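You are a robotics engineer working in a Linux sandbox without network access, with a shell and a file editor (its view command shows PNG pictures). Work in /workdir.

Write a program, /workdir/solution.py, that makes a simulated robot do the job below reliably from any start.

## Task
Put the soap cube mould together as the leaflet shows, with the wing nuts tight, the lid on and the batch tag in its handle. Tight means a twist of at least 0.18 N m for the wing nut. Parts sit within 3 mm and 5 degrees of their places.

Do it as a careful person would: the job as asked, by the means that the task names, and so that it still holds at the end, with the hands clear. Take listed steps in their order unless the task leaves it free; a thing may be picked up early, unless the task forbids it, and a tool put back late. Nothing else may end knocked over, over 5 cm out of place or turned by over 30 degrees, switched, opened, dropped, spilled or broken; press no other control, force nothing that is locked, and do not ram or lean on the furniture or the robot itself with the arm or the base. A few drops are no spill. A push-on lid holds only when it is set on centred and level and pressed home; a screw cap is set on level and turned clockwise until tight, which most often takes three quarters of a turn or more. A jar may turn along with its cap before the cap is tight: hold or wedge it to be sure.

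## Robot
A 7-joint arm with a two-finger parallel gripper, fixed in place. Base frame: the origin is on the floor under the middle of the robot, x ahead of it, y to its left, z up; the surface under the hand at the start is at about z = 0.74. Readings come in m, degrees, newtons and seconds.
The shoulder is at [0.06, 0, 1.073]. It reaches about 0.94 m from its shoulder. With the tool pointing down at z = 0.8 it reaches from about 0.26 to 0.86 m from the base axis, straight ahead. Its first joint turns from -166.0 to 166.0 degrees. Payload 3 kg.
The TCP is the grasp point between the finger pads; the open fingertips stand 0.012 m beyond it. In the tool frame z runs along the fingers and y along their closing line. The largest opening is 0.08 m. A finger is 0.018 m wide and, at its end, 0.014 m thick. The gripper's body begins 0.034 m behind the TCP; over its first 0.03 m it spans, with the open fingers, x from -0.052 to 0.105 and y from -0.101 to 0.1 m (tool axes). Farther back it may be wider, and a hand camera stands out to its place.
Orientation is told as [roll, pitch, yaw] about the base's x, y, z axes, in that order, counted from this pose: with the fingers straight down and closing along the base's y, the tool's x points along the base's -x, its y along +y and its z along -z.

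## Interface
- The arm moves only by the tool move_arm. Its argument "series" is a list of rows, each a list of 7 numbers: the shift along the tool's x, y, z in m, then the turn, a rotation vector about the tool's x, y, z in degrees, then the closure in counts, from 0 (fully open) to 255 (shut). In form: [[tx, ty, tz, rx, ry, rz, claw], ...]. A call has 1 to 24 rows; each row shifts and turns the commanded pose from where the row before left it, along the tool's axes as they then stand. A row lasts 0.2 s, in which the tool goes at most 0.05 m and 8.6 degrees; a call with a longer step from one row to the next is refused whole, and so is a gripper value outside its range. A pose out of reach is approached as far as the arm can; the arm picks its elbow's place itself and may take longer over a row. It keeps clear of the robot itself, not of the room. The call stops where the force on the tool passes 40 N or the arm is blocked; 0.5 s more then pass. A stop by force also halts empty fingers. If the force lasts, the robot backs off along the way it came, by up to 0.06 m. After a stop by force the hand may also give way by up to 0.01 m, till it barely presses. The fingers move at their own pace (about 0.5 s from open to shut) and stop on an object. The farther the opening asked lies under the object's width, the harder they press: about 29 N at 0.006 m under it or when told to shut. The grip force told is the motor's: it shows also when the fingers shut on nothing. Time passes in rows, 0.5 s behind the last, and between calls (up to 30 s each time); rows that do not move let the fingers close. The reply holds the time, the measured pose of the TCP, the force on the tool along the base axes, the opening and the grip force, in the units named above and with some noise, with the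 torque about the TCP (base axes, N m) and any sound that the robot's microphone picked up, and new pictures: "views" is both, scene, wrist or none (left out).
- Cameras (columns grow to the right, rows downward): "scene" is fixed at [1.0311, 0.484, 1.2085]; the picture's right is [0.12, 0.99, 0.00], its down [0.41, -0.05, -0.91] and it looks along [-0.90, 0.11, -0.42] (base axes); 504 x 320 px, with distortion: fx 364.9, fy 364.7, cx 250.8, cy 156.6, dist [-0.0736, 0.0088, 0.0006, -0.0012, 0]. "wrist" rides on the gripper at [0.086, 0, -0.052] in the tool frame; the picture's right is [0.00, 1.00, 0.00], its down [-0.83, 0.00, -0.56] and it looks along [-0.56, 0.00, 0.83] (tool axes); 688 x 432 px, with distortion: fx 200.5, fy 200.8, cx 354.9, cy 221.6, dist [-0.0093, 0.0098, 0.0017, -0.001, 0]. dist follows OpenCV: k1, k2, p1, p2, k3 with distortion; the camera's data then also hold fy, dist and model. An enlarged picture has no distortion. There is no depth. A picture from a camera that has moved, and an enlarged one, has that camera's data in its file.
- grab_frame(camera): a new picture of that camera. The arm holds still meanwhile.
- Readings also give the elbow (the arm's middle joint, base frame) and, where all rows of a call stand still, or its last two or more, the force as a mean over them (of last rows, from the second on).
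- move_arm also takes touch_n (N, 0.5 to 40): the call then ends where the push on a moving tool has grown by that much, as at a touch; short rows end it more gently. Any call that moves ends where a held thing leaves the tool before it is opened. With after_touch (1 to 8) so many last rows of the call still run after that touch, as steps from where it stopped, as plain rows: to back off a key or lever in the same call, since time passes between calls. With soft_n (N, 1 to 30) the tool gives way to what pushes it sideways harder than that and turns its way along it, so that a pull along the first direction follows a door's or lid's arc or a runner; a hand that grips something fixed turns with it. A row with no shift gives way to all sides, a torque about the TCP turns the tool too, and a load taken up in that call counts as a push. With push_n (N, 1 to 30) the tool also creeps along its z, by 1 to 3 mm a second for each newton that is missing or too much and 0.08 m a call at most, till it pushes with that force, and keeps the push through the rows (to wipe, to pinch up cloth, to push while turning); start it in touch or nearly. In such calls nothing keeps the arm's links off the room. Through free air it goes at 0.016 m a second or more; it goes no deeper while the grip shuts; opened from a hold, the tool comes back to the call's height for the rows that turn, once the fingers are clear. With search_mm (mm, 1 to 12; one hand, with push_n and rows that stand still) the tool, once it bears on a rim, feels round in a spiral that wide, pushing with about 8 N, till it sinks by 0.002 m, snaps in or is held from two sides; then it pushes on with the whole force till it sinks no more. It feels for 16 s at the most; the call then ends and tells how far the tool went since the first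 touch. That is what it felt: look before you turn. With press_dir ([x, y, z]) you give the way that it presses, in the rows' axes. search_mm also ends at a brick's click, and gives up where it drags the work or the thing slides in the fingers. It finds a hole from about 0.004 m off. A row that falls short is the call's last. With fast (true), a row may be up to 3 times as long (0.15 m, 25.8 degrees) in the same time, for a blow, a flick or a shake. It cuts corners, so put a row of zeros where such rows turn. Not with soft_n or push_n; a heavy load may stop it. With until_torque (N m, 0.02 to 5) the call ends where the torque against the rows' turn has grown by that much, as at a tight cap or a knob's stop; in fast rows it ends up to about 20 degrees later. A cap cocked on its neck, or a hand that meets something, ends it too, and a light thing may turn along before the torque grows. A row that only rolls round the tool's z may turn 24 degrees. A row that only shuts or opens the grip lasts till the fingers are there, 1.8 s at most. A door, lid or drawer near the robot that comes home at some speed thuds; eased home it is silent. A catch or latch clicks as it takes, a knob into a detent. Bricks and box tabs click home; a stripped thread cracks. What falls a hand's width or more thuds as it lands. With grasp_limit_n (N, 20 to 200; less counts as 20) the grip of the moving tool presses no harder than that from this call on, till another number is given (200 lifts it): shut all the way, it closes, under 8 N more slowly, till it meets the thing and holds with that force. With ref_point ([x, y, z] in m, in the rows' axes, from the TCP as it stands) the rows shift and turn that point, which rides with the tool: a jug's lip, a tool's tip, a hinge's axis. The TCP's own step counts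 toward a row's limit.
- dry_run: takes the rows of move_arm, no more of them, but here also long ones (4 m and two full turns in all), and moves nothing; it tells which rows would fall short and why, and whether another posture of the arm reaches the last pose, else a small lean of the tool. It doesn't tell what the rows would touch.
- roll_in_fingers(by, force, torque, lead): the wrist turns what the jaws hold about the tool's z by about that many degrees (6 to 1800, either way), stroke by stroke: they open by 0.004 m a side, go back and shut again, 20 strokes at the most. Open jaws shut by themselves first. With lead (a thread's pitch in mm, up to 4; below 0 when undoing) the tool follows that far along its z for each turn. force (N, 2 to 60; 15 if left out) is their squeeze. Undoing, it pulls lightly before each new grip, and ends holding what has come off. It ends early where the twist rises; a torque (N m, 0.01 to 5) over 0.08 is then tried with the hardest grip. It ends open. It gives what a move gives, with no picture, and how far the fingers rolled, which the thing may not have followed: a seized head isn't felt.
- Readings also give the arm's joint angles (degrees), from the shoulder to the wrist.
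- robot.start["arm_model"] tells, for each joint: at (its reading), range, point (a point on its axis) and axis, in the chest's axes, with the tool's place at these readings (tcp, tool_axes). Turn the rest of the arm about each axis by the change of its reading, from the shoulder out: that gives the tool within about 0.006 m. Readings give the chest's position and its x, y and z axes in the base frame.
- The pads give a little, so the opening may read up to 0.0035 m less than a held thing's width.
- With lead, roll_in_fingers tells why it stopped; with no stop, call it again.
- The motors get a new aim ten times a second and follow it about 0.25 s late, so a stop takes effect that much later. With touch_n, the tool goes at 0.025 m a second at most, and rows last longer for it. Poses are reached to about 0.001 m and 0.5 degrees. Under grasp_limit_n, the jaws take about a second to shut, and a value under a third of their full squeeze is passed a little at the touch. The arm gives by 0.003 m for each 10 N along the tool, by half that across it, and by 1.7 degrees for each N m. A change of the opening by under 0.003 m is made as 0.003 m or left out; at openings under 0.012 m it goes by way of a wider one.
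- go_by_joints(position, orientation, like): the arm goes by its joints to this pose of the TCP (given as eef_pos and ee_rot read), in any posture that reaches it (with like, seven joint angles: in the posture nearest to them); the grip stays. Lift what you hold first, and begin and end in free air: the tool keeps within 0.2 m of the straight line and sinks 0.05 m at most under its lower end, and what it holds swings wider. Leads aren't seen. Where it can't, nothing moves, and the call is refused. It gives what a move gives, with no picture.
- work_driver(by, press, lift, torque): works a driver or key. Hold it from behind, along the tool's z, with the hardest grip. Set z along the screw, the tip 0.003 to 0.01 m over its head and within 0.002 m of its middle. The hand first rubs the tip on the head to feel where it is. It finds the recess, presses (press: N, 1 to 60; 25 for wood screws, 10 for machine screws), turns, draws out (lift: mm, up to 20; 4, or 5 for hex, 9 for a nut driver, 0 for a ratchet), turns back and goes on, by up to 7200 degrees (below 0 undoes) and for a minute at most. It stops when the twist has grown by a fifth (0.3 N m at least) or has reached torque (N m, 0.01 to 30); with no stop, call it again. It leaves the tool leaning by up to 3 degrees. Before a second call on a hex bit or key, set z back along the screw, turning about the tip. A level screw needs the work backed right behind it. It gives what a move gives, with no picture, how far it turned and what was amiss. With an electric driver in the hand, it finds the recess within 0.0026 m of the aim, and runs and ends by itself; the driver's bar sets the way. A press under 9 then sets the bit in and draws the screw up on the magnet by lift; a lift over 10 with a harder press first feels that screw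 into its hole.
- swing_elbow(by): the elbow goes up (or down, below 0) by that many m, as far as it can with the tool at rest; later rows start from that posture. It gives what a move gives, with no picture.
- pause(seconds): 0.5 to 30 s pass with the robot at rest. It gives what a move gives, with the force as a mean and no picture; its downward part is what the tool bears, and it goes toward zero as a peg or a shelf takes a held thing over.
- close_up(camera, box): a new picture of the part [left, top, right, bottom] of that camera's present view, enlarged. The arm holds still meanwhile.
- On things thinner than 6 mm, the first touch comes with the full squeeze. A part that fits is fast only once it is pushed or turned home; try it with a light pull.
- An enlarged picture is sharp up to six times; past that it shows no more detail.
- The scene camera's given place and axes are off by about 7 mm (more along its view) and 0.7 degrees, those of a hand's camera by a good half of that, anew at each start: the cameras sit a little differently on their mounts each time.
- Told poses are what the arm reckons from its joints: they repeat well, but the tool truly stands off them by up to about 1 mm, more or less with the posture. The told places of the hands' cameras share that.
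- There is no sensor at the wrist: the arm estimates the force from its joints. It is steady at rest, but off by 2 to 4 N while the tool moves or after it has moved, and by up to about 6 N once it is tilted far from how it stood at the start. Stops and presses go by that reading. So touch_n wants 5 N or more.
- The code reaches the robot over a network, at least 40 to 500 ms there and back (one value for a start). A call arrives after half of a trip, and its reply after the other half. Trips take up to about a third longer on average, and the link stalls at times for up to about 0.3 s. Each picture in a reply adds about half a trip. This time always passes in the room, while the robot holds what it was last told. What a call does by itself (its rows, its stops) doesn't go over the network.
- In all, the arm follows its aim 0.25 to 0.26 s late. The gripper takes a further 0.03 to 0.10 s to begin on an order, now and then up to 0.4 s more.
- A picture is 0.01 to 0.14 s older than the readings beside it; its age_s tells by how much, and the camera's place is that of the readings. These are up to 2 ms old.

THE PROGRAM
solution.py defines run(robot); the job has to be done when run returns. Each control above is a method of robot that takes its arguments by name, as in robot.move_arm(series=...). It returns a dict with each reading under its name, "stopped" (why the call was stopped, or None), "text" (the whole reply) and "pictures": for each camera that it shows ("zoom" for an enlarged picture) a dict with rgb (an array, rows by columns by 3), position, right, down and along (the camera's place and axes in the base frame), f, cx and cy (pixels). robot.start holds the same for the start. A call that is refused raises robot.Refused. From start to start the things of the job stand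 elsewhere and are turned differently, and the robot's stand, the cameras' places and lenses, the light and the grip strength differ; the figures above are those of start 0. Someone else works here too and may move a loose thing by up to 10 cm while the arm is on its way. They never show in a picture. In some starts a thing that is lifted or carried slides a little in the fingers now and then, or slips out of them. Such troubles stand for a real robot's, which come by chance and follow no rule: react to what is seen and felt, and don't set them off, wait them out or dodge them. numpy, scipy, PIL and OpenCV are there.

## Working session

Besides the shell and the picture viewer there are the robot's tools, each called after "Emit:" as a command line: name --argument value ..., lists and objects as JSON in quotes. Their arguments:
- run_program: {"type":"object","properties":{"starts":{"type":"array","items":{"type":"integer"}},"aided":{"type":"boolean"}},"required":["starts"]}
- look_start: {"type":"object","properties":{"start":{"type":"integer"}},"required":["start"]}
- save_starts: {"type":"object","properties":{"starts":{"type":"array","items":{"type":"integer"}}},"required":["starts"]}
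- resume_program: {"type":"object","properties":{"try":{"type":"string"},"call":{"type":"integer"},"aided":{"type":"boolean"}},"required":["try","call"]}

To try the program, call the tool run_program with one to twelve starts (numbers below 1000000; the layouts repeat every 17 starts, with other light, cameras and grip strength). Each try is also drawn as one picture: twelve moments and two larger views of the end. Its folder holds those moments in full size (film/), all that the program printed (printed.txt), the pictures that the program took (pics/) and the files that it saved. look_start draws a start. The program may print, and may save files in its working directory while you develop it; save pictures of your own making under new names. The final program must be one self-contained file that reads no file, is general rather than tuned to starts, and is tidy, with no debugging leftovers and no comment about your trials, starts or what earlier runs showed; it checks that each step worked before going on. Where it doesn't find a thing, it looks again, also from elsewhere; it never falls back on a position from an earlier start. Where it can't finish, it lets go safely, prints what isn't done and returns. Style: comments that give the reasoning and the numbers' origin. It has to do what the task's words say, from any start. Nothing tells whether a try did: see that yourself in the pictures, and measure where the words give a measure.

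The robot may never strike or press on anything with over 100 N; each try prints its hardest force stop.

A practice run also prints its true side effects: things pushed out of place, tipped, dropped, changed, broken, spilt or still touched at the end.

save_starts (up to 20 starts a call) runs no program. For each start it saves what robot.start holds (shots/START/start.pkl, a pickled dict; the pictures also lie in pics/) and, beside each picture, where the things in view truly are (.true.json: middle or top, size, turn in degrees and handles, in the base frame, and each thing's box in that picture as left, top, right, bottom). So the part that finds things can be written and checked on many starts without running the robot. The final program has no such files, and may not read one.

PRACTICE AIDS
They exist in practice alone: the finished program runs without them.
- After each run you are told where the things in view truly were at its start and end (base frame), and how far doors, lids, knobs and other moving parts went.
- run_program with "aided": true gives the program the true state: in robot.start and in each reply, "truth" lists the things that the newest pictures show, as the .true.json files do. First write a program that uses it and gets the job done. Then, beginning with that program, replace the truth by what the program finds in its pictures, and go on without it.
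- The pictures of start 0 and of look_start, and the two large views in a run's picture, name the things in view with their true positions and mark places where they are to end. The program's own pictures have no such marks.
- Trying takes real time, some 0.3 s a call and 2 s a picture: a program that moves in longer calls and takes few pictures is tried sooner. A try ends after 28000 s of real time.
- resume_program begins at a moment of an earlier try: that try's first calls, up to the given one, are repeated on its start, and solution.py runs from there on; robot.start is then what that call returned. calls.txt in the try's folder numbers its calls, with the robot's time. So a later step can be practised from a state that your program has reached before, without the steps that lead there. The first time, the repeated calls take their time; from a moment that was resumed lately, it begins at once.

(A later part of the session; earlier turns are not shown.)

```bash
cd /workdir && cat src/i_nuts.py
```

```text
# ----------------------------------------------------------------------------------------- wing nuts

WING_SPAN, WING_WIDEST, HUB_WIDTH = 0.033, 14.4 * MM, 16.6 * MM  # the span, its height over the foot; the hub
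PITCH = 1.25 * MM  # of an M8 thread
HAND_BODY = draw_hand(0).points[draw_hand(0).points[:, 2] < -0.03]
# The turns that the plans try, the smallest first: of a carried nut, and of the jaws against a nut.
SWINGS = (0, 30, -30, 60, -60, 90, -90, 120, -120, 150, -150, 180)
ASKEWS = (0, 10, -10, 20, -20, 30, -30, 45, -45, 60, -60, 75, -75, 90)


class NutGrasp:
    """The tool on a nut that lies any way. The jaws close on the wings' tips or across the hub, and the hand
    leans by `pitch` about their line, to the side where the nut's top leans by `tilt`.

    For the last of the arm's reach, they may come `askew` and take only the nearest 8 mm, which is mostly a wing.
    """

    def __init__(self, nut, on_hub, side, pitch, end, askew=None):
        self.on_hub, self.pitch, self.hull = on_hub, pitch, apply(nut.place, NUT_HULL)
        # Only a grasp along a line of the nut that is about level holds it as it lies.
        slopes = np.degrees(np.arcsin(np.abs(nut.place[2, :2])))
        self.level = slopes[on_hub] <= max(27, slopes.min()) and askew is None
        width, height = (HUB_WIDTH, 6 * MM) if on_hub else (WING_SPAN, WING_WIDEST)
        touched = apply(nut.place, (0, 0, height) + np.outer((-0.5, 0.5), np.eye(3)[on_hub]) * width)
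        frame = standing(touched.mean(axis=0), heading(nut.place[:3, on_hub]) + side + (askew or 0))
        across = apply(inv(frame), self.hull)[:, 1]
        self.frame, self.width = frame @ shift(y=(across.min() + across.max()) / 2), np.ptp(across)
        self.tilt = np.degrees(np.arctan2(frame[:3, 0] @ nut.place[:3, 2], nut.place[2, 2]))
        # The fingers' lowest corner goes 5 mm under what they touch, or else right to the ground.
        self.to_ground = touched[:, 2].min() - 5 * MM < self.hull[:, 2].min() and askew is None
        deepest = max(touched[:, 2].min() - 5 * MM, self.hull[:, 2].min()) - frame[2, 3]
        # Leaning pads begin at that corner. The nut goes where their middle is 3 mm over it, or 2 mm at the ground.
        slope, over = np.tan(np.radians(max(pitch, 1))), (2 if self.to_ground else 3) * MM
        beside = (min(over / slope, 2 * FINGER_SIDE) - over * slope) / 2
        self.tool = (self.frame @ shift(beside, 0, deepest) @ turn('y', pitch) @ shift(-FINGER_SIDE, 0, FINGER_END)
                     @ turn('z', end) @ DOWN)
        if askew is not None:
            sideways, _, depths = apply(inv(self.tool), self.hull).T
            nearest = depths[np.abs(sideways) < FINGER_SIDE].min(initial=1)
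            self.tool = self.tool @ shift(z=min(0, nearest + 8 * MM - FINGER_END))

    def carried(self, spot, swing, tipping):
        """The motion that tips nut and tool about the jaws' line, swings them round, and lowers them onto a spot."""
        motion = turn('z', yaw_of(self.frame) + swing) @ turn('y', tipping) @ inv(self.frame)
        corners = apply(self.tool, FINGER_CORNERS)
        return shift(*spot) @ shift(z=-apply(motion, np.r_[self.hull, corners])[:, 2].min()) @ motion


def nut_grasps(nut, askew=None):
    return [NutGrasp(nut, *choice, askew) for choice in itertools.product((0, 1), (90, -90), range(0, 51, 5), (0, 180))]


class NutFitter:
    """Stands the wing nuts up, starts them on their studs, and runs them down."""
    STROKE = 210       # degrees: half a turn, and the 30 that the open fingers need to reach the wings
    STROKE_START = -170  # the last joint's angle at the start of a stroke; it ends 80 degrees from its other stop
    PLAY = 0.009       # m by which the jaws are wider than a nut that they come down on
    TWIST = 0.4        # N m: the 0.18 asked for, and the 0.2 by which the reading wanders in a turn

    def __init__(self, arm, bench):
        self.arm, self.bench = arm, bench

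    # Taking a nut

    def fits_there(self, tool, width, nut, full_depth=False):
        """Whether the hand has room. Unless it needs the full depth, a finger may land on the mat's edge 7 mm early."""
        arm, bench, opening = self.arm, self.bench, width + self.PLAY
        return (bench.ground.headroom(apply(tool, HAND_BODY)) > 3 * MM and arm.spare_reach(tool) > 0
                and (tilt_of(tool @ DOWN) < 1 or arm.spare_reach(arm.overhead(tool)) < arm.MOST_SPARE)
                and hand_clear(tool, opening, bench.around(nut) + bench.snags)
                and hand_clear(raised(tool, (3.5 if full_depth else 8.5) * MM), opening, bench.fixtures)
                and arm.reaches(tool))

    def can_take(self, grasp, nut):
        return self.fits_there(grasp.tool, grasp.width, nut, grasp.to_ground)

    def upright_grasp(self, nut, place, grasp):
        """The tool's pose for taking a nut that stands at this place; None if the hand has no room."""
        tools = (upright(place) @ way @ grasp for way in BOTH_WAYS)
        fitting = (tool for tool in tools if self.fits_there(tool, WING_SPAN, nut, full_depth=True))
        return max(fitting, key=self.arm.wrist_room, default=None)

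    def roomy_spots(self, nut, grasp):
        """Bare spots where this grasp has room however a standing nut is turned; the roomiest come first."""
        ground = self.bench.ground
        best = np.argsort(0.1 * np.linalg.norm(ground.bare - nut.place[:3, 3], axis=1) - np.minimum(ground.room, 0.08))
        roomy = (spot for spot in ground.bare[best[::4]]
                 if all(self.upright_grasp(nut, standing(spot, yaw), grasp) is not None for yaw in range(0, 180, 30)))
        return list(itertools.islice(roomy, 16))

    def plan_righting(self, nut, spots):
        """How to take a nut with the hand leaning one way and set it on its foot leaning the other way.

        Let go at under 50 degrees, a nut falls onto its foot; 25 leaves room for error. One that lies on its
        wings, at 123 degrees, is too far over for that. It is first laid on its side, and that exactly, or it
        rocks back.
        Returns the grasp, the tool's pose for setting it down, and the spot.
        """
        def miss(grasp, back):
            left = abs(grasp.tilt - grasp.pitch - back)
            return 8 * abs(left - 92) if abs(grasp.tilt) > 108 else left

        def cost(choice):
            """A standing nut is held deepest by its hub; by the tips it follows a tipping better."""
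            grasp, back = choice
            missed, second_best = miss(grasp, back), grasp.on_hub != (tilt_of(nut.place) < 5)
            return 0.7 * missed + 9 * max(missed - 25, 0) + grasp.pitch + 0.6 * abs(back) + 10 * second_best

        grasps = [grasp for grasp in nut_grasps(nut) if grasp.level and self.can_take(grasp, nut)]
        choices = [choice for choice in itertools.product(grasps, range(-45, 51, 5)) if miss(*choice) < 42]
        for (grasp, back), spot, swing in itertools.product(sorted(choices, key=cost), spots, SWINGS):
            setting = grasp.carried(spot, swing, -grasp.pitch - back) @ grasp.tool
            if self.fits_there(setting, grasp.width, nut):
                dbg('  right nut', grasp.width * 1e3, 'tilt', grasp.tilt, 'leans', grasp.pitch, back, 'swing', swing, spot * 1e3)
                return grasp, setting, spot
        return None

    def plan_shift(self, nut, spots):
        """How to carry a nut, lying as it does, to where the hand has the room and reach to lean far over it."""
        grasps = sorted(nut_grasps(nut), key=lambda grasp: (not grasp.level, grasp.pitch))
        grasps += [grasp for askew in ASKEWS for grasp in nut_grasps(nut, askew)]
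        takings = list(itertools.islice((grasp for grasp in grasps if self.can_take(grasp, nut)), 4))
        leaning = [grasp for grasp in grasps[::-1] if grasp.level and grasp.tilt > 0 and grasp.pitch >= 35]
        for then, spot, swing, grasp in itertools.product(leaning, spots, SWINGS, takings):
            carried = grasp.carried(spot, swing, 0)
            # The nut may settle 10 degrees off.
            later = [shift(*spot) @ turn('z', off) @ shift(*-spot) @ carried @ then.tool for off in (-10, 10)]
            if (all(self.fits_there(tool, then.width, nut) for tool in later)
                    and self.fits_there(carried @ grasp.tool, grasp.width, nut)):
                dbg('  shift nut', grasp.width * 1e3, 'tilt', grasp.tilt, 'leans', grasp.pitch, 'then', then.pitch, 'swing', swing, spot * 1e3)
                return grasp, carried @ grasp.tool, spot
        return None

    def grip(self, nut, tool, width, to_ground=False):
        """Comes down on a nut until the fingers are there or meet the ground, and lifts it."""
        arm = self.arm
        arm.travel(raised(tool, 0.05), tool)
        arm.jaws(0.06)
        level = standing(apply(nut.place, NUT_MIDDLE[:3, 3]), 0)
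        slide = Freedom([nut], (0.002, 0.002, 0, 0, 0, 3), (0.004, 0.004, 0, 0, 0, 8), level)
        fit = Fit([arm.look(level[:3, 3] + 0.03 * np.r_[np.eye(3), -np.eye(3)])], [slide], self.bench.around(nut))
        dbg('  over nut', mmdeg(slide.step), fit.support)
        if fit.support < 0.5:
            raise Trouble('a wing nut is not where it was')
        tool = slide.motion @ tool
        arm.jaws(width + self.PLAY)
        arm.check_way(tool, arm.move(raised(tool, 0.025)))
        if not arm.move(raised(tool, 0.005), speed=0.025, touch_n=6):
            arm.move(raised(tool, -2 * MM * to_ground), speed=0.006, touch_n=5.5)
        dbg('  at nut', mmdeg(to_step(inv(tool) @ arm.tool)), arm.force)
        if to_ground and arm.tool[2, 3] > tool[2, 3] + 4 * MM:
            self.bench.note_snag(tool, width + self.PLAY)
            raise Trouble('the fingers met something beside a wing nut')
        arm.grip(width + self.PLAY)
        self.bench.loose.remove(nut)
        arm.move(raised(arm.aim, 0.025), speed=0.04)
        dbg('  lifted', arm.opening * 1e3, arm.force)
        if arm.opening < MM:
            raise Trouble('the fingers missed the wing nut')

    def carry(self, goal):
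        """Takes the held nut to over a pose. It goes round the mould, out of whose cells the fingers couldn't get it.

        The lane keeps 55 mm off the base, and 35 more in front: a move by joints bulges by that along the mould.
        """
        arm, base = self.arm, self.bench.base
        ends = apply(inv(base), np.array([arm.tool[:3, 3], goal[:3, 3]]))
        lane = np.clip(ends, (-0.2, -np.inf, -np.inf), (0.2, -0.18, np.inf))
        needed = (np.linalg.norm(lane - ends, axis=1) > 0.02) & (np.ptp(lane[:, 0]) > 0.03)
        for stop in [*(tool_pose(point, arm.bearing(point)) for point in apply(base, lane)[needed]), goal]:
            with contextlib.suppress(Trouble):
                arm.travel(arm.overhead(stop), stop)
            arm.check_load(NUT)

    def move(self, nut, grasp, setting, spot):
        arm = self.arm
        self.grip(nut, grasp.tool, grasp.width, grasp.to_ground)
        self.carry(setting)
        arm.travel(raised(setting, 0.02), setting)
        if not arm.move(raised(setting, 0.004), speed=0.025, touch_n=6):
            arm.move(raised(setting, -0.003), speed=0.006, touch_n=5)
        dbg('  set down', mmdeg(to_step(inv(setting) @ arm.tool)), arm.force)
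        arm.release()
        arm.move(raised(arm.aim, 0.03), speed=0.06)
        nut = self.bench.measure_nut(spot)
        if nut is None:
            raise Trouble('a wing nut is not where it was set down')
        self.bench.loose.append(nut)

    def take(self, grasp):
        """Lifts a nut that stands on its foot with this grasp; if there is none, one is first set down that way."""
        bench = self.bench
        for _ in range(6):
            nuts = sorted((part for part in bench.loose if part.shape is NUT), key=lambda nut: tilt_of(nut.place))
            for nut in nuts:
                tool = self.upright_grasp(nut, nut.place, grasp) if tilt_of(nut.place) < 5 else None
                if tool is not None:
                    return self.grip(nut, tool, WING_SPAN)
            plans = ((nut, planner(nut, self.roomy_spots(nut, grasp)))
                     for planner in (self.plan_righting, self.plan_shift) for nut in nuts)
            nut, plan = next(((nut, plan) for nut, plan in plans if plan), (None, None))
            if nut is None:
                raise Trouble('the hand finds no room at a wing nut' if nuts else 'no wing nut was found')
            self.move(nut, *plan)
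        raise Trouble('a wing nut would not stand')

    # On the stud

    def plan_start(self, stud):
        """The grasp on the wings' tips, and the yaws through which it can turn the nut on this stud.

        At the end of its reach the hand has to lean outward, which leaves less of a turn.
        """
        yaws = self.arm.bearing(stud[:3, 3]) - np.arange(self.STROKE_START, 100, 6)
        for pitch in (0, 8, 12, 16, 20):
            # The tips lie as deep on the pads as leaves 2 mm between the fingers and the ground.
            grasp = shift(z=WING_WIDEST) @ turn('y', -pitch) @ shift(z=pitch / 8 * MM) @ DOWN
            reached = [yaw for yaw in yaws if self.arm.reaches(standing(stud[:3, 3], yaw) @ shift(z=0.008) @ grasp)]
            if len(reached) > 16:
                return turn('z', -90) @ grasp, reached[0] + 90, reached[-1] + 90
        raise Trouble('a stud is out of reach')

    def start(self, seat):
        """Sets a nut on its stud and turns it in the grip till the thread has taken."""
        arm, bench = self.arm, self.bench
        grasp, first, last = self.plan_start(bench.base @ seat.place)
        dbg('===== nut', seat.place[:2, 3], 'pitch', tilt_of(grasp @ DOWN), 'yaws', first, last, 't', arm.reply['t'])
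        self.take(grasp)
        if not arm.holds(WING_SPAN):
            raise Trouble('the fingers missed the tips of the wings')
        in_hand = inv(grasp)

        def tool_over(base, height, yaw):
            return standing(apply(base @ seat.place, (0, 0, height)), yaw) @ inv(in_hand)

        over = tool_over(bench.base, seat.entry + 0.008, first)
        self.carry(shift(*np.copysign(0.08, seat.place[0, 3]) * bench.base[:3, 0]) @ over)
        base, in_hand = bench.bring(NUT, in_hand, inv(bench.base) @ over @ in_hand)
        dbg('  in hand', mmdeg(to_step(grasp @ in_hand)))
        if tilt_of(arm.tool @ in_hand) > 8:
            raise Trouble('a wing nut has swivelled in the fingers')
        if not arm.move(tool_over(base, seat.entry + 0.003, first), speed=0.025, touch_n=10, rest=1):
            arm.move(tool_over(base, seat.entry - 0.005, first), speed=0.006, touch_n=6)
        dbg('  on stud', mmdeg(to_step(inv(standing((base @ seat.place)[:3, 3], first)) @ arm.tool @ in_hand)), arm.force)
        height = (inv(base @ seat.place) @ arm.tool @ in_hand)[2, 3]
        # It meets the stud's tip within 2 mm of where that is expected, unless it isn't held as it seems to be.
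        if abs(height - seat.entry) > 0.004:
            raise Trouble('a wing nut has not met its stud')
        lead = PITCH * (first - last) / 360
        arm.move(tool_over(base, height - 0.0005, first))
        arm.follow([tool_over(base, height - 0.0005 - lead * part, first + part * (last - first))
                    for part in np.linspace(0, 1, round((first - last) / 7))[1:]], rest=1)
        dbg('  turned ', mmdeg(to_step(inv(standing((base @ seat.place)[:3, 3], last)) @ arm.tool @ in_hand)), arm.force, arm.torque)
        arm.release()
        arm.move(arm.within_reach(raised(arm.aim, 0.03)), speed=0.08)

    def run_down(self, stud, wings, height):
        """Drives the nut with the open fingers astride its hub, as with a key. True once it takes the full twist."""
        arm = self.arm
        bearing = arm.bearing(stud)

        def tool(height, yaw, lean):
            """The tool leans about the height at which it meets the wings."""
            frame = standing(stud + (0, 0, WING_WIDEST), bearing) @ turn('y', -lean)
            return frame @ standing((0, 0, height - WING_WIDEST), yaw - bearing) @ DOWN

        # Down, the fingers end over the seated hub; up, they clear the wings of a nut that has just taken.
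        down, up = HUB_HEIGHT * MM + FINGER_END, 0.046
        lean = next((lean for lean in range(15) if arm.reaches(tool(down, bearing, lean))), 15)
        last = bearing - self.STROKE_START - self.STROKE
        yaw = last + 50 + (wings - last - 50) % 180
        arm.travel(tool(up, yaw, lean))
        arm.jaws(HUB_WIDTH + 0.0034)
        tight, free_strokes = False, (height - 1.5 * MM) / (PITCH / 2)
        for stroke in range(16):
            if arm.move(tool(down, yaw, lean), speed=0.025, touch_n=8):
                break
            # A stop takes effect 0.25 s late, so the strokes that may meet the bar go slowly.
            if arm.roll(yaw - last, pace=23.5 if stroke < free_strokes else 4, until_torque=self.TWIST):
                # A stop at speed can be a jolt: the twist is tried again slowly, from clear of the wings.
                arm.roll(-10)
                dbg('  free', arm.torque, tool_yaw(arm.tool))
                tight = 'torque' in (arm.roll(36, pace=1.5, until_torque=self.TWIST) or '')
                dbg('  tight', tight, 'stroke', stroke, 'lean', lean, arm.torque, arm.force, tool_yaw(arm.tool), arm.opening * 1e3)
                break
            yaw = last + self.STROKE
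            arm.move(tool(down, last + 5, lean), tool(up, last + 5, lean))
            arm.roll(5 - self.STROKE, rest=1)
        arm.move(arm.aim @ turn('z', -8), arm.aim @ turn('z', -8) @ shift(z=-0.03))
        return tight

    def see_on_stud(self, seat):
        stud = (self.bench.base @ seat.place)[:3, 3]
        nut = self.bench.measure_nut(stud + NUT_MIDDLE[:3, 3], stud[2] + np.array([0, 0.004, 0.008]))
        return nut if nut is not None and np.linalg.norm(nut.place[:2, 3] - stud[:2]) < 0.008 else None

    def put_in(self, seat, again):
        """On a second try the stud is looked at first: it may have its nut already."""
        bench = self.bench
        if not again or self.see_on_stud(seat) is None:
            if again or not any(part.shape is NUT for part in bench.loose):
                bench.survey(with_nuts=True)
            self.start(seat)
        tight = False
        for _ in range(5):
            nut, stud = self.see_on_stud(seat), (bench.base @ seat.place)[:3, 3]
            if nut is None:
                raise Trouble('a wing nut has come off its stud')
            # The camera puts a seated nut 0.8 mm high.
            height = nut.place[2, 3] - stud[2] - 0.8 * MM
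            if tight and height < MM:
                place = standing(seat.place[:3, 3], yaw_of(inv(bench.base) @ nut.place))
                bench.built.append(Part(NUT, place, seat.place))
                return
            tight = self.run_down(np.r_[nut.place[:2, 3], stud[2]], yaw_of(nut.place), height)
        raise Trouble('a wing nut would not come tight')
```

```bash
cd /workdir && cat src/g_bench.py src/z_run.py
```

```text
# ------------------------------------------------------------------------------ keeping track of things

KIT = {LONG_WALL: 2, LID: 1, BAR: 2, TAG: 1, SHORT_DIVIDER: 4, SHORT_WALL: 2, LONG_DIVIDER: 2, NUT: 4}
DROPPED_IN = [shape for shape in KIT if shape is not NUT]
# The kit is laid out along the base, mostly in front of it. The search takes in the table's whole length.
FIELD_MIDDLE, FIELD = shift(y=-0.05), (0.66, 0.32)


def levels_of(shape):
    """Where a part may stand, over the mat. A bar lies on its rests or on the other bar; any may be off the mat."""
    return (REST_HEIGHT, REST_HEIGHT + BAR_HEIGHT * MM, 0, -MAT_THICKNESS) if shape is BAR else (0, -MAT_THICKNESS)


def away_from(points, spots):
    """Whether points lie over 60 mm from all these spots. Farther off, a close look at a spot may cut a part off."""
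    return np.all([np.linalg.norm((points - spot)[..., :2], axis=-1) > 0.06 for spot in spots], axis=0)


class Bench:
    """What is known of the things on the table, and the looks that keep that up to date."""

    def __init__(self, arm):
        self.arm, self.base, self.mat = arm, None, None
        self.white = np.full(3, 160.0)  # a usual white, until the liner has been seen
        self.loose = []  # parts on the table, in the robot's frame
        self.built = []  # parts in the mould, in the base's frame
        self.fixtures = []  # the table, the mat, and the racks and rests on it
        self.snags = []  # where the fingers have met something
        self.left_at = []  # where the hand has last left or lost a part
        self.table, self.ground, self.rounds = None, None, 0

    def mould(self, base=None):
        base = self.base if base is None else base
        return [Part(BASE, base), *(Part(part.shape, base @ part.place) for part in self.built)]

    def outline(self):
        return apply(self.base, BASE.corners())

    def around(self, part=None):
        return [other for other in self.loose if other is not part] + self.mould()

    def obstacles(self):
        return self.fixtures + self.snags + self.around()

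    def note_snag(self, tool, opening):
        """Keeps later plans from putting a finger where one has met something."""
        self.snags.append(Part(SNAG, tool @ shift(y=opening / 2 + 0.007)))

    def look_down(self, point, yaw, away=0.36):
        """A wide view from straight above a point, or none if the arm can't get there."""
        arm = self.arm
        try:
            arm.travel(arm.viewpoint(point, yaw, away, lean=20, slant=0))
        except Trouble:
            return []
        corners = [(i * 0.7 * away, j * 1.1 * away, 0) for i in (-1, 1) for j in (-1, 1)]
        return [arm.look(apply(standing(point, yaw), corners))]

    def find_base(self):
        """The scene camera says roughly where the base is; failing that, the hand camera looks where that one aims."""
        arm = self.arm
        level = TABLE + MAT_THICKNESS + BASE_HEIGHT * MM
        in_reach, scene = shift(*arm.shoulder[:2], level), View(arm.lenses['scene'], arm.room_camera)
        aim = arm.bearing(scene.ground(scene.centre, level))
        overviews = (view for bearing in (aim - 10, aim - 35, aim)
                     for view in self.look_down(apply(in_reach @ turn('z', bearing), (0.6, 0, 0)), bearing, 0.42))
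        for overview in itertools.chain([scene], overviews):
            # That camera aims at the base or a little to its left; farther left are the shelves.
            guesses = (guess for guess in LevelMap([overview], in_reach, (0.9, 0.9)).guesses(BASE, self.white, 0.2)
                       if -70 < wrap(arm.bearing(guess[:3, 3]) - aim) < 20)
            for guess in itertools.islice(guesses, 2):
                views = self.look_down(guess[:3, 3], arm.bearing(guess[:3, 3])) or [overview]
                for place in itertools.islice(LevelMap(views, guess, (0.25, 0.25)).guesses(BASE, self.white, 0.2), 1):
                    fit = fit_part(Part(BASE, place), views, spread=(0.01, 0.01, 0.01, 1, 1, 2),
                                   search=(0.008, 0.008, 0.012, 0, 0, 2))
                    dbg('base', guess[:3, 3] * 1e3, yaw_of(guess), fit.place[:3, 3] * 1e3, yaw_of(fit.place), fit.support)
                    if fit.support > 0.6:
                        # Both ways round are alike; its y is taken to point away from the robot.
                        across = arm.bearing(place[:3, 3]) - 90
                        self.base = standing(fit.place[:3, 3], across + wrap(yaw_of(fit.place) - across, 180))
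                        return
        raise Trouble('the base was not found')

    def calibrate(self):
        """Six views of the base, turned and leaning against each other, show how the hand camera sits."""
        arm, views = self.arm, []
        for yaw, lean, slant in ((0, 0, 20), (0, 20, 0), (90, -20, 42), (90, 0, 20), (180, 20, 0), (180, 0, 20)):
            with contextlib.suppress(Trouble):
                arm.travel(arm.viewpoint(self.base[:3, 3], yaw_of(self.base) + yaw, 0.26, lean, slant))
                views.append(arm.look(self.outline()))
        base, arm.mount = calibrate(views, self.base, arm.mount)
        self.base = upright(base)
        self.mat = raised(self.base, -BASE_HEIGHT * MM)
        arm.surroundings = [Part(SURROUNDINGS, self.mat)]
        liner = apply(self.base, np.outer(np.linspace(-0.08, 0.08, 21), (1, 0, 0)))
        self.white = np.median([view.sample(view.project(liner)[None]) for view in views], axis=(0, 1, 2))
        fit = sight_base(arm.look_from_room(apply(self.base, 1.4 * BASE.corners())), self.base)
        dbg('room camera', mmdeg(to_step(inv(self.base) @ fit.place)), fit.support, self.white)
        if fit.support > 0.4:
            arm.room_camera = self.base @ inv(fit.place) @ arm.room_camera

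    def find_mould(self):
        """Finds the mould again, which someone may have pushed. It is known by its long walls, if it has any."""
        looks = (self.look_down(self.base[:3, 3], yaw_of(self.base) + yaw, 0.4) for yaw in (90, 45, 135))
        views = next(filter(None, looks), [])
        marks = [part for part in self.built if part.shape is LONG_WALL] or [Part(BASE, np.eye(4))]
        chart = LevelMap(views, raised(self.base, TOP_FACES[marks[0].shape][0] * MM), (0.32, 0.28))
        places = itertools.islice(chart.guesses(marks[0].shape, self.white), 3)
        guesses = [place @ way @ inv(mark.place) for place in places for way in BOTH_WAYS for mark in marks]
        spread, search = (0.005, 0.005, 0.001, 0.15, 0.15, 2), (0.008, 0.008, 0, 0, 0, 2)
        fits = [Fit(views, [Freedom(self.mould(base), spread, search)])
                for base in [self.base, *guesses] if abs(wrap(yaw_of(base) - yaw_of(self.base))) < 90]
        best = max(fits, key=lambda fit: fit.support)
        dbg('  mould again', mmdeg(to_step(inv(self.base) @ best.place)), [round(fit.support, 2) for fit in fits])
        if best.support < 0.4:
            raise Trouble('the mould was not found again')
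        self.base = standing((*best.place[:2, 3], self.base[2, 3]), yaw_of(best.place))

    def look_round(self):
        """A row of views along the table. Every other round is taken from between and beyond the last one's places."""
        self.rounds += 1
        if self.rounds % 2:
            xs, y = (-0.36, -0.18, 0, 0.18, 0.36), -0.07
        else:
            xs, y = (-0.42, -0.27, -0.09, 0.09, 0.27, 0.45), -0.11
        return [view for x in xs for view in self.look_down(apply(self.mat, (x, y, 0)), yaw_of(self.mat) + 90)]

    def missing(self, shape):
        return KIT[shape] - sum(part.shape is shape for part in self.built + self.loose)

    def inset(self, points):
        """How far points lie within the table's edges and before the leaflet, which stands 70 mm behind the base."""
        x, y, _ = apply(inv(self.mat), points).T
        return np.min([0.62 - abs(x), 0.16 - y, apply(inv(self.table.place), points).T[1]], axis=0)

    def on_table(self, points):
        return self.inset(points) > 0

    def find_standing(self, shape, views):
        for level in levels_of(shape):
            floor = raised(self.mat @ FIELD_MIDDLE, level)
            yield from find_parts(shape, views, floor, FIELD, self.white, self.around())

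    def find_lying(self, shape, views, seen=()):
        """The boxes in which a part may lie any way round, away from the spots already seen; the likeliest first."""
        silhouettes = Silhouettes(shape, views, self.white, self.around())
        return silhouettes.places(lambda middles: self.on_table(middles) & away_from(middles, seen))

    def is_still_there(self, part, views):
        return part.fallen or fit_standing(part, nearest_views(views, part.place, 2), self.around(part)).support > 0.5

    def first_survey(self):
        """Finds the parts as they were laid out, and with them their racks and rests."""
        views = self.look_round()
        mat, self.table = find_mat_and_table(views, self.mat @ FIELD_MIDDLE, FIELD, self.white)
        self.fixtures = [mat, self.table]
        for shape in DROPPED_IN:
            for part in itertools.islice(self.find_standing(shape, views), KIT[shape]):
                self.loose.append(part)
                foot = raised(part.place, self.mat[2, 3] - part.place[2, 3])
                if shape in RACKS:
                    self.fixtures.append(Part(RACKS[shape], foot))
                elif shape is BAR:
                    self.fixtures += [Part(BAR_REST, foot @ shift(x)) for x in (-0.04, 0.04)]
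        dbg('survey', len(views), 'views, missing', [shape.name for shape in KIT if self.missing(shape)])
        if any(map(self.missing, DROPPED_IN)):
            self.survey()

    def survey(self, with_nuts=False):
        """Checks the known parts and searches for the others. Nuts are only looked for once they are wanted."""
        views = []
        for _ in range(2):
            views += self.look_round()
            self.follow_mat(views)
            self.loose = [part for part in self.loose if part.shape is not NUT and self.is_still_there(part, views)]
            for shape in filter(self.missing, DROPPED_IN):
                self.search(shape, views)
            if with_nuts:
                self.search_nuts(views)
            dbg('survey', len(views), 'views, missing', [shape.name for shape in KIT if self.missing(shape)])
            if not any(map(self.missing, KIT if with_nuts else DROPPED_IN)):
                return

    def search(self, shape, views):
        """Looks closely wherever a missing part may be: where one seems to stand, where the hand left it, where
        there is most of its colour, and at the mould, on whose walls a wall's colour doesn't show."""
        stands = [part.middle() for part in itertools.islice(self.find_standing(shape, views), self.missing(shape))]
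        left_at = [np.r_[spot[:2], self.mat[2, 3]] for spot in self.left_at]
        seen, doubtful = [], []
        coloured = (Part(shape, next(self.find_lying(shape, views, seen))).middle() for _ in range(3))
        for spot in itertools.chain(stands, left_at, coloured, [self.base[:3, 3]]):
            if self.on_table(spot) and away_from(spot, seen):
                seen.append(spot)
                part, support = self.measure(shape, spot)
                # A true fit finds 0.7 of the edges or more, unless other things cover much; a false one up to 0.6.
                if support > 0.68:
                    self.loose.append(part)
                elif support > 0.55:
                    doubtful.append((support, part))
            if not self.missing(shape):
                return
        if doubtful:
            self.loose.append(max(doubtful, key=lambda entry: entry[0])[1])

    def measure(self, shape, spot, may_follow=True):
        """The part near a spot, however it lies, and the support that views from three sides give it."""
        arm, views = self.arm, []
        arm.jaws(arm.WIDEST)
        for side, lean, slant in ((-60, 0, 28), (0, 15, 5), (60, 0, 28)):
            with contextlib.suppress(Trouble):
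                arm.travel(arm.viewpoint(spot, arm.bearing(spot) + side, 0.3, lean, slant))
                views.append(arm.look(spot + 0.15 * np.r_[np.eye(3)[:2], -np.eye(3)[:2]]))
        if len(views) < 2:
            return None, 0
        self.follow_mat(views)
        # Seen edge on, a plate that stands shows little colour. The leaflet shows much of every part's.
        stands = (part.place for part in self.find_standing(shape, views) if np.linalg.norm(part.middle() - spot) < 0.1)
        boxes = [*itertools.islice(stands, 1), *itertools.islice(self.find_lying(shape, views), 4)]
        # Inside the mould, a false fit shows only the few edges that suit it. A true one dips in by 3 mm at the most.
        fits = fits_fallen(shape, boxes, views, self.white, self.around())
        fit = next((fit for fit in fits if Part(shape, fit.place).gap_to(self.mould()) > -4.5 * MM), None)
        if fit is None:
            return None, 0
        middle = Part(shape, fit.place).middle()
        if may_follow and fit.support > 0.55 and away_from(middle, [spot]):
            return self.measure(shape, middle, may_follow=False)
        on_grooves = shape is LONG_WALL and fit.place[2, 1] > 0.7 and fit.support > 0.6
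        place = self.tell_top(fit.place) if on_grooves else fit.place
        sunk = min(0, Part(shape, place).gap_to(self.fixtures[:2]))
        part, support = Part(shape, raised(place, -sunk), fallen=True), fit.support
        # Where it stands on its foot, or a plate in its rack, a fit that knows this is the finer one.
        level = self.mat[2, 3] + min(levels_of(shape), key=lambda level: abs(self.mat[2, 3] + level - part.place[2, 3]))
        racked = any(rack.shape is RACKS.get(shape) and distance(rack.place, part.place) < 0.012
                     for rack in self.fixtures)
        if tilt_of(part.place) < 5 and abs(level - part.place[2, 3]) < 0.004 and (racked or shape not in RACKS):
            foot = standing((*part.place[:2, 3], level), yaw_of(part.place))
            fit = fit_standing(Part(shape, foot), views, self.around())
            if fit.support > support - 0.07:
                part, support = Part(shape, upright(fit.place)), max(fit.support, support)
        dbg('  measured', shape.name, 'near', spot * 1e3, 'at', part.middle() * 1e3, 'tilt', tilt_of(part.place), 'yaw', yaw_of(part.place), 'fallen', part.fallen, support)
        return (None, 0) if part.is_among(self.around()) else (part, support)

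    def tell_top(self, place):
        """A long wall that lies on its grooves shows only from the side which edge has their wider mouths."""
        arm, wall = self.arm, Part(LONG_WALL, place)
        outward = arm.bearing(wall.middle())
        arm.travel(arm.viewpoint(wall.middle(), outward + wrap(yaw_of(place) + 90 - outward, 180), 0.27, slant=45))
        view = arm.look(apply(place, LONG_WALL.corners() * (0.6, 1, 1)))
        seen = fits_fallen(LONG_WALL, [place], [view], self.white, self.around())[0].place
        dbg('  top', seen[:3, 2] @ place[:3, 2], seen[2, 1])
        flipped = place @ LONG_WALL.middle @ turn('y', 180) @ inv(LONG_WALL.middle)
        return place if seen[:3, 2] @ place[:3, 2] > 0 else flipped

    def follow_mat(self, views):
        """The mat can slide with all that is on it, which its racks show."""
        racks = [part for part in self.fixtures if part.shape in RACKS.values()]
        if racks:
            slide = Freedom(racks, (0.004, 0.004, 0, 0, 0, 0.7), (0.01, 0.01, 0, 0, 0, 1.5))
            if Fit(views, [slide], self.around()).support > 0.4:
                dbg('  mat', mmdeg(slide.step))
                self.mat = slide.motion @ self.mat
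                for part in self.fixtures + self.loose:
                    part.place = part.place if part is self.table else slide.motion @ part.place

    def grounds(self):
        """The heights of all that a part may lie on: table, mat, rests, racks, base, dividers, walls and bars."""
        on_base = BASE_HEIGHT + np.array([LINER, LINER + DIVIDER_HEIGHT, WALL_HEIGHT, WALL_HEIGHT + BAR_HEIGHT])
        return self.mat[2, 3] + np.r_[-MAT_THICKNESS, 0, REST_HEIGHT, RACK_HEIGHT, on_base * MM]

    def search_nuts(self, views):
        self.ground = Ground(views, self.mat @ FIELD_MIDDLE, FIELD, self.white, self.around())
        spots = list(filter(self.on_table, self.ground.spots))[:7]
        dbg('spots', *[apply(inv(self.base), spot)[:2].round(3) * 1e3 for spot in spots])
        spots = (spot for spot in spots if not any(part.stands_over(spot, 0.008) for part in self.loose))
        for nut in itertools.islice(filter(None, map(self.measure_nut, spots)), self.missing(NUT)):
            self.loose.append(nut)

    def measure_nut(self, spot, levels=None):
        """The nut at this spot, from two views 40 degrees apart; None if there is none."""
        arm, views = self.arm, []
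        for side in (-45, 45):
            arm.travel(arm.viewpoint(spot, arm.bearing(spot) + side, 0.28, slant=28))
            views.append(arm.look(spot + 0.035 * np.r_[np.eye(3), -np.eye(3)]))
        if levels is None:
            levels = self.mat[2, 3] - np.array([1, 0.5, 0]) * MAT_THICKNESS
        fit = fit_nut(views, spot, levels, self.around())
        dbg('  nut', fit.place[:3, 3] * 1e3, 'tilt', tilt_of(fit.place), 'xtilt', np.degrees(np.arcsin(fit.place[2, 0])), 'yaw', yaw_of(fit.place), 'low', apply(fit.place, NUT_HULL)[:, 2].min() * 1e3, fit.support)
        return Part(NUT, fit.place) if fit.support > 0.6 else None

    def look_at_mould(self, part):
        """Both cameras on the mould and one more part; each sees well across the other's line of sight."""
        points = np.concatenate([self.outline(), part.corners()])
        return [self.arm.look(points), self.arm.look_from_room(points)]

    def fit_mould(self, views, freedom, least):
        """Fits the mould and one more part together, so that the cameras' errors cancel between them."""
        mould = self.mould()
        freedoms = [Freedom(mould, (0.003, 0.003, 0.001, 0.15, 0.15, 1), (0.004, 0.004, 0, 0, 0, 1))]
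        freedoms += [Freedom(mould + freedom.parts, (MM, MM, MM, 0.15, 0.15, 0.15), view=view) for view in views[1:]]
        # Built parts have some 0.6 mm of play.
        freedoms += [Freedom([part], (0.3 * MM, 0.3 * MM, 0, 0, 0, 0.12)) for part in mould[1:]]
        fit = Fit(views, [*freedoms, freedom])
        dbg('  mould', mmdeg(freedoms[0].step), fit.support_of(mould), '| part', mmdeg(freedom.step), fit.support_of(freedom.parts), fit.found(freedom.parts)[1])
        if fit.support_of(mould) < least:
            raise Trouble('the mould is not where it was')
        return fit

    def see(self, views, guesses, least=0.35):
        """The base and one more part as the hand camera sees them, and that part's support.

        The first guess at the part is the usual one. Another is only believed where it explains clearly more edges,
        and no smaller a share of its own: from the side, a divider that is too high lines up with the one behind it.
        What is found of the mould is kept, except for its height and level, which are calibrated.
        """
        best, merit, support = None, 0, 0
        for count, guess in enumerate(guesses):
            if count > 1 and support > 0.65:
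                break
            fit = self.fit_mould(views, guess, least)
            its_merit, its_support = fit.merit_of(guess.parts), fit.support_of(guess.parts)
            if best is None or its_merit > 1.1 * merit + 1.3 and its_support > support - 0.02:
                best, merit, support = fit, its_merit, its_support
        base = best.place
        for part, seen in zip(self.built, best.parts[1:]):
            part.place = inv(base) @ best.place_of(seen)
        self.base = standing((*base[:2, 3], self.base[2, 3]), yaw_of(base))
        return base, best.place_of(best.parts[-1]), support

    def bring(self, shape, in_hand, place):
        """Brings a held part to this place in the base's frame, wherever the mould is by now, and sees both."""
        arm = self.arm
        arm.travel(arm.within_reach(self.base @ place @ inv(in_hand)))
        arm.check_load(shape)
        # In its place the mould shows 0.8 of its edges or more, until the lid is on; shifted along itself, up to 0.7.
        with contextlib.suppress(Trouble):
            return self.see_in_hand(shape, in_hand, least=0.4 if shape in (LID, TAG) else 0.75)
        self.find_mould()
        arm.travel(arm.within_reach(self.base @ place @ inv(in_hand)))
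        return self.see_in_hand(shape, in_hand)

    def see_in_hand(self, shape, in_hand, least=0.35):
        """The base as the hand camera sees it, and the held part's pose in the tool's frame; it may have slid."""
        views = self.look_at_mould(Part(shape, self.arm.tool @ in_hand))
        tool = views[0].tool
        gripped = Freedom([Part(shape, tool @ in_hand)], (0.7 * MM, 0.7 * MM, 0.7 * MM, 0.5, 0.4, 0.5), pivot=tool)
        slid = [Freedom([Part(shape, tool @ turn('y', swivel) @ in_hand)], (0.006, 0.7 * MM, 0.006, 0.5, 5, 0.5),
                        (0.01, 0, 0.01, 0, 8, 0), tool) for swivel in (0, 14, -14, 28, -28)]
        base, place, support = self.see(views, [gripped, *slid], least)
        if support < 0.45:
            raise Trouble(f'the {shape.name} is not seen in the hand')
        return base, inv(tool) @ place

    def see_in_seat(self, seat):
        """The part in a seat, in the base's frame; None if the seat is empty. It may be home, or hang in its guides."""
        target = self.base @ self.target(seat)
        seated = Freedom([Part(seat.shape, target)], (MM, MM, MM, 0.7, 0.7, 0.5))
        swivel = np.degrees(0.012 / seat.shape.size[0])
        spread, search = (MM, MM, 0.006, 0.7, swivel, 0.5), (0, 0, 0.006, 0, swivel, 0)
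        hanging = [Freedom([Part(seat.shape, raised(target, height))], spread, search)
                   for height in np.arange(0.004, seat.entry, 0.012)]
        base, place, support = self.see(self.look_at_mould(seated.parts[0]), [seated, *hanging])
        dbg('  in seat', mmdeg(to_step(inv(base @ seat.place) @ place)), support)
        # The edges of other parts give an empty seat a support of up to 0.45, and of up to 0.6 over it.
        home = seat.height_of(inv(base) @ place) < 0.003
        return Part(seat.shape, inv(base) @ place) if support > (0.55 if home else 0.66) else None

    def target(self, seat):
        """The seat on the base, with each of its ends carried along by the guide that is nearest to it."""
        guides = [part for part in self.built if part.shape is seat.guide]
        if not guides:
            return seat.place
        ends = apply(seat.place, seat.ends)
        for end in ends:
            guide = min(guides, key=lambda part: np.linalg.norm(part.seat[:3, 3] - end))
            end[:] = apply(guide.place @ inv(guide.seat), end)
        return standing((*ends.mean(axis=0)[:2], seat.place[2, 3]), heading(ends[1] - ends[0]))


# ------------------------------------------------------------------------------------------- the job

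TRIES = 8  # at one seat, each after a new look at everything


def let_go(arm):
    """Puts what the hand holds back where it came from, and takes the hand up."""
    if arm.load is not None:
        taken_at, _ = arm.load
        if arm.opening > arm.EMPTY:
            with contextlib.suppress(Trouble):
                arm.travel(arm.overhead(taken_at), taken_at)
                if not arm.move(arm.within_reach(raised(taken_at, 0.025)), touch_n=15):
                    arm.move(raised(taken_at, -0.003), speed=0.02, touch_n=8)
        arm.release()
    if arm.aim[2, 3] < TABLE + 0.12:
        arm.move(arm.within_reach(arm.aim @ shift(z=-0.025)), speed=0.06)
    arm.rise()


def work(arm, bench, todo):
    builder, nut_fitter = Builder(arm, bench), NutFitter(arm, bench)
    failures = 0
    while todo:
        seat = todo[0]
        try:
            if bench.table is None:
                bench.find_base()
                bench.calibrate()
                bench.first_survey()
            elif failures:
                let_go(arm)
                bench.find_mould()
            dbg(save_state(arm, bench, todo))
            (nut_fitter if seat.shape is NUT else builder).put_in(seat, again=failures > 0)
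        except Trouble as trouble:
            failures += 1
            if failures >= TRIES:
                raise
            print(f'{trouble}; looking again')
            if arm.load is not None:
                taken_at, _ = arm.load
                bench.left_at = [arm.tool[:3, 3], taken_at[:3, 3]]
        else:
            failures = 0
            arm.barred.clear()
            bench.snags.clear()
            bench.left_at.clear()
            todo.pop(0)


def run(robot):
    arm = Arm(robot)
    bench = Bench(arm)
    todo = [*WALLS_AND_DIVIDERS, *BARS, *NUTS, *LID_AND_TAG]
    try:
        arm.unhook()
        work(arm, bench, todo)
    except Exception as trouble:  # whatever it is, the hand still has to let go safely
        dbg(_tb.format_exc()[-900:] if not isinstance(trouble, Trouble) else '')
        print(f'Stopped: {trouble}. Not done: {", ".join(seat.shape.name for seat in todo)}.')
    with contextlib.suppress(Trouble):
        let_go(arm)
```

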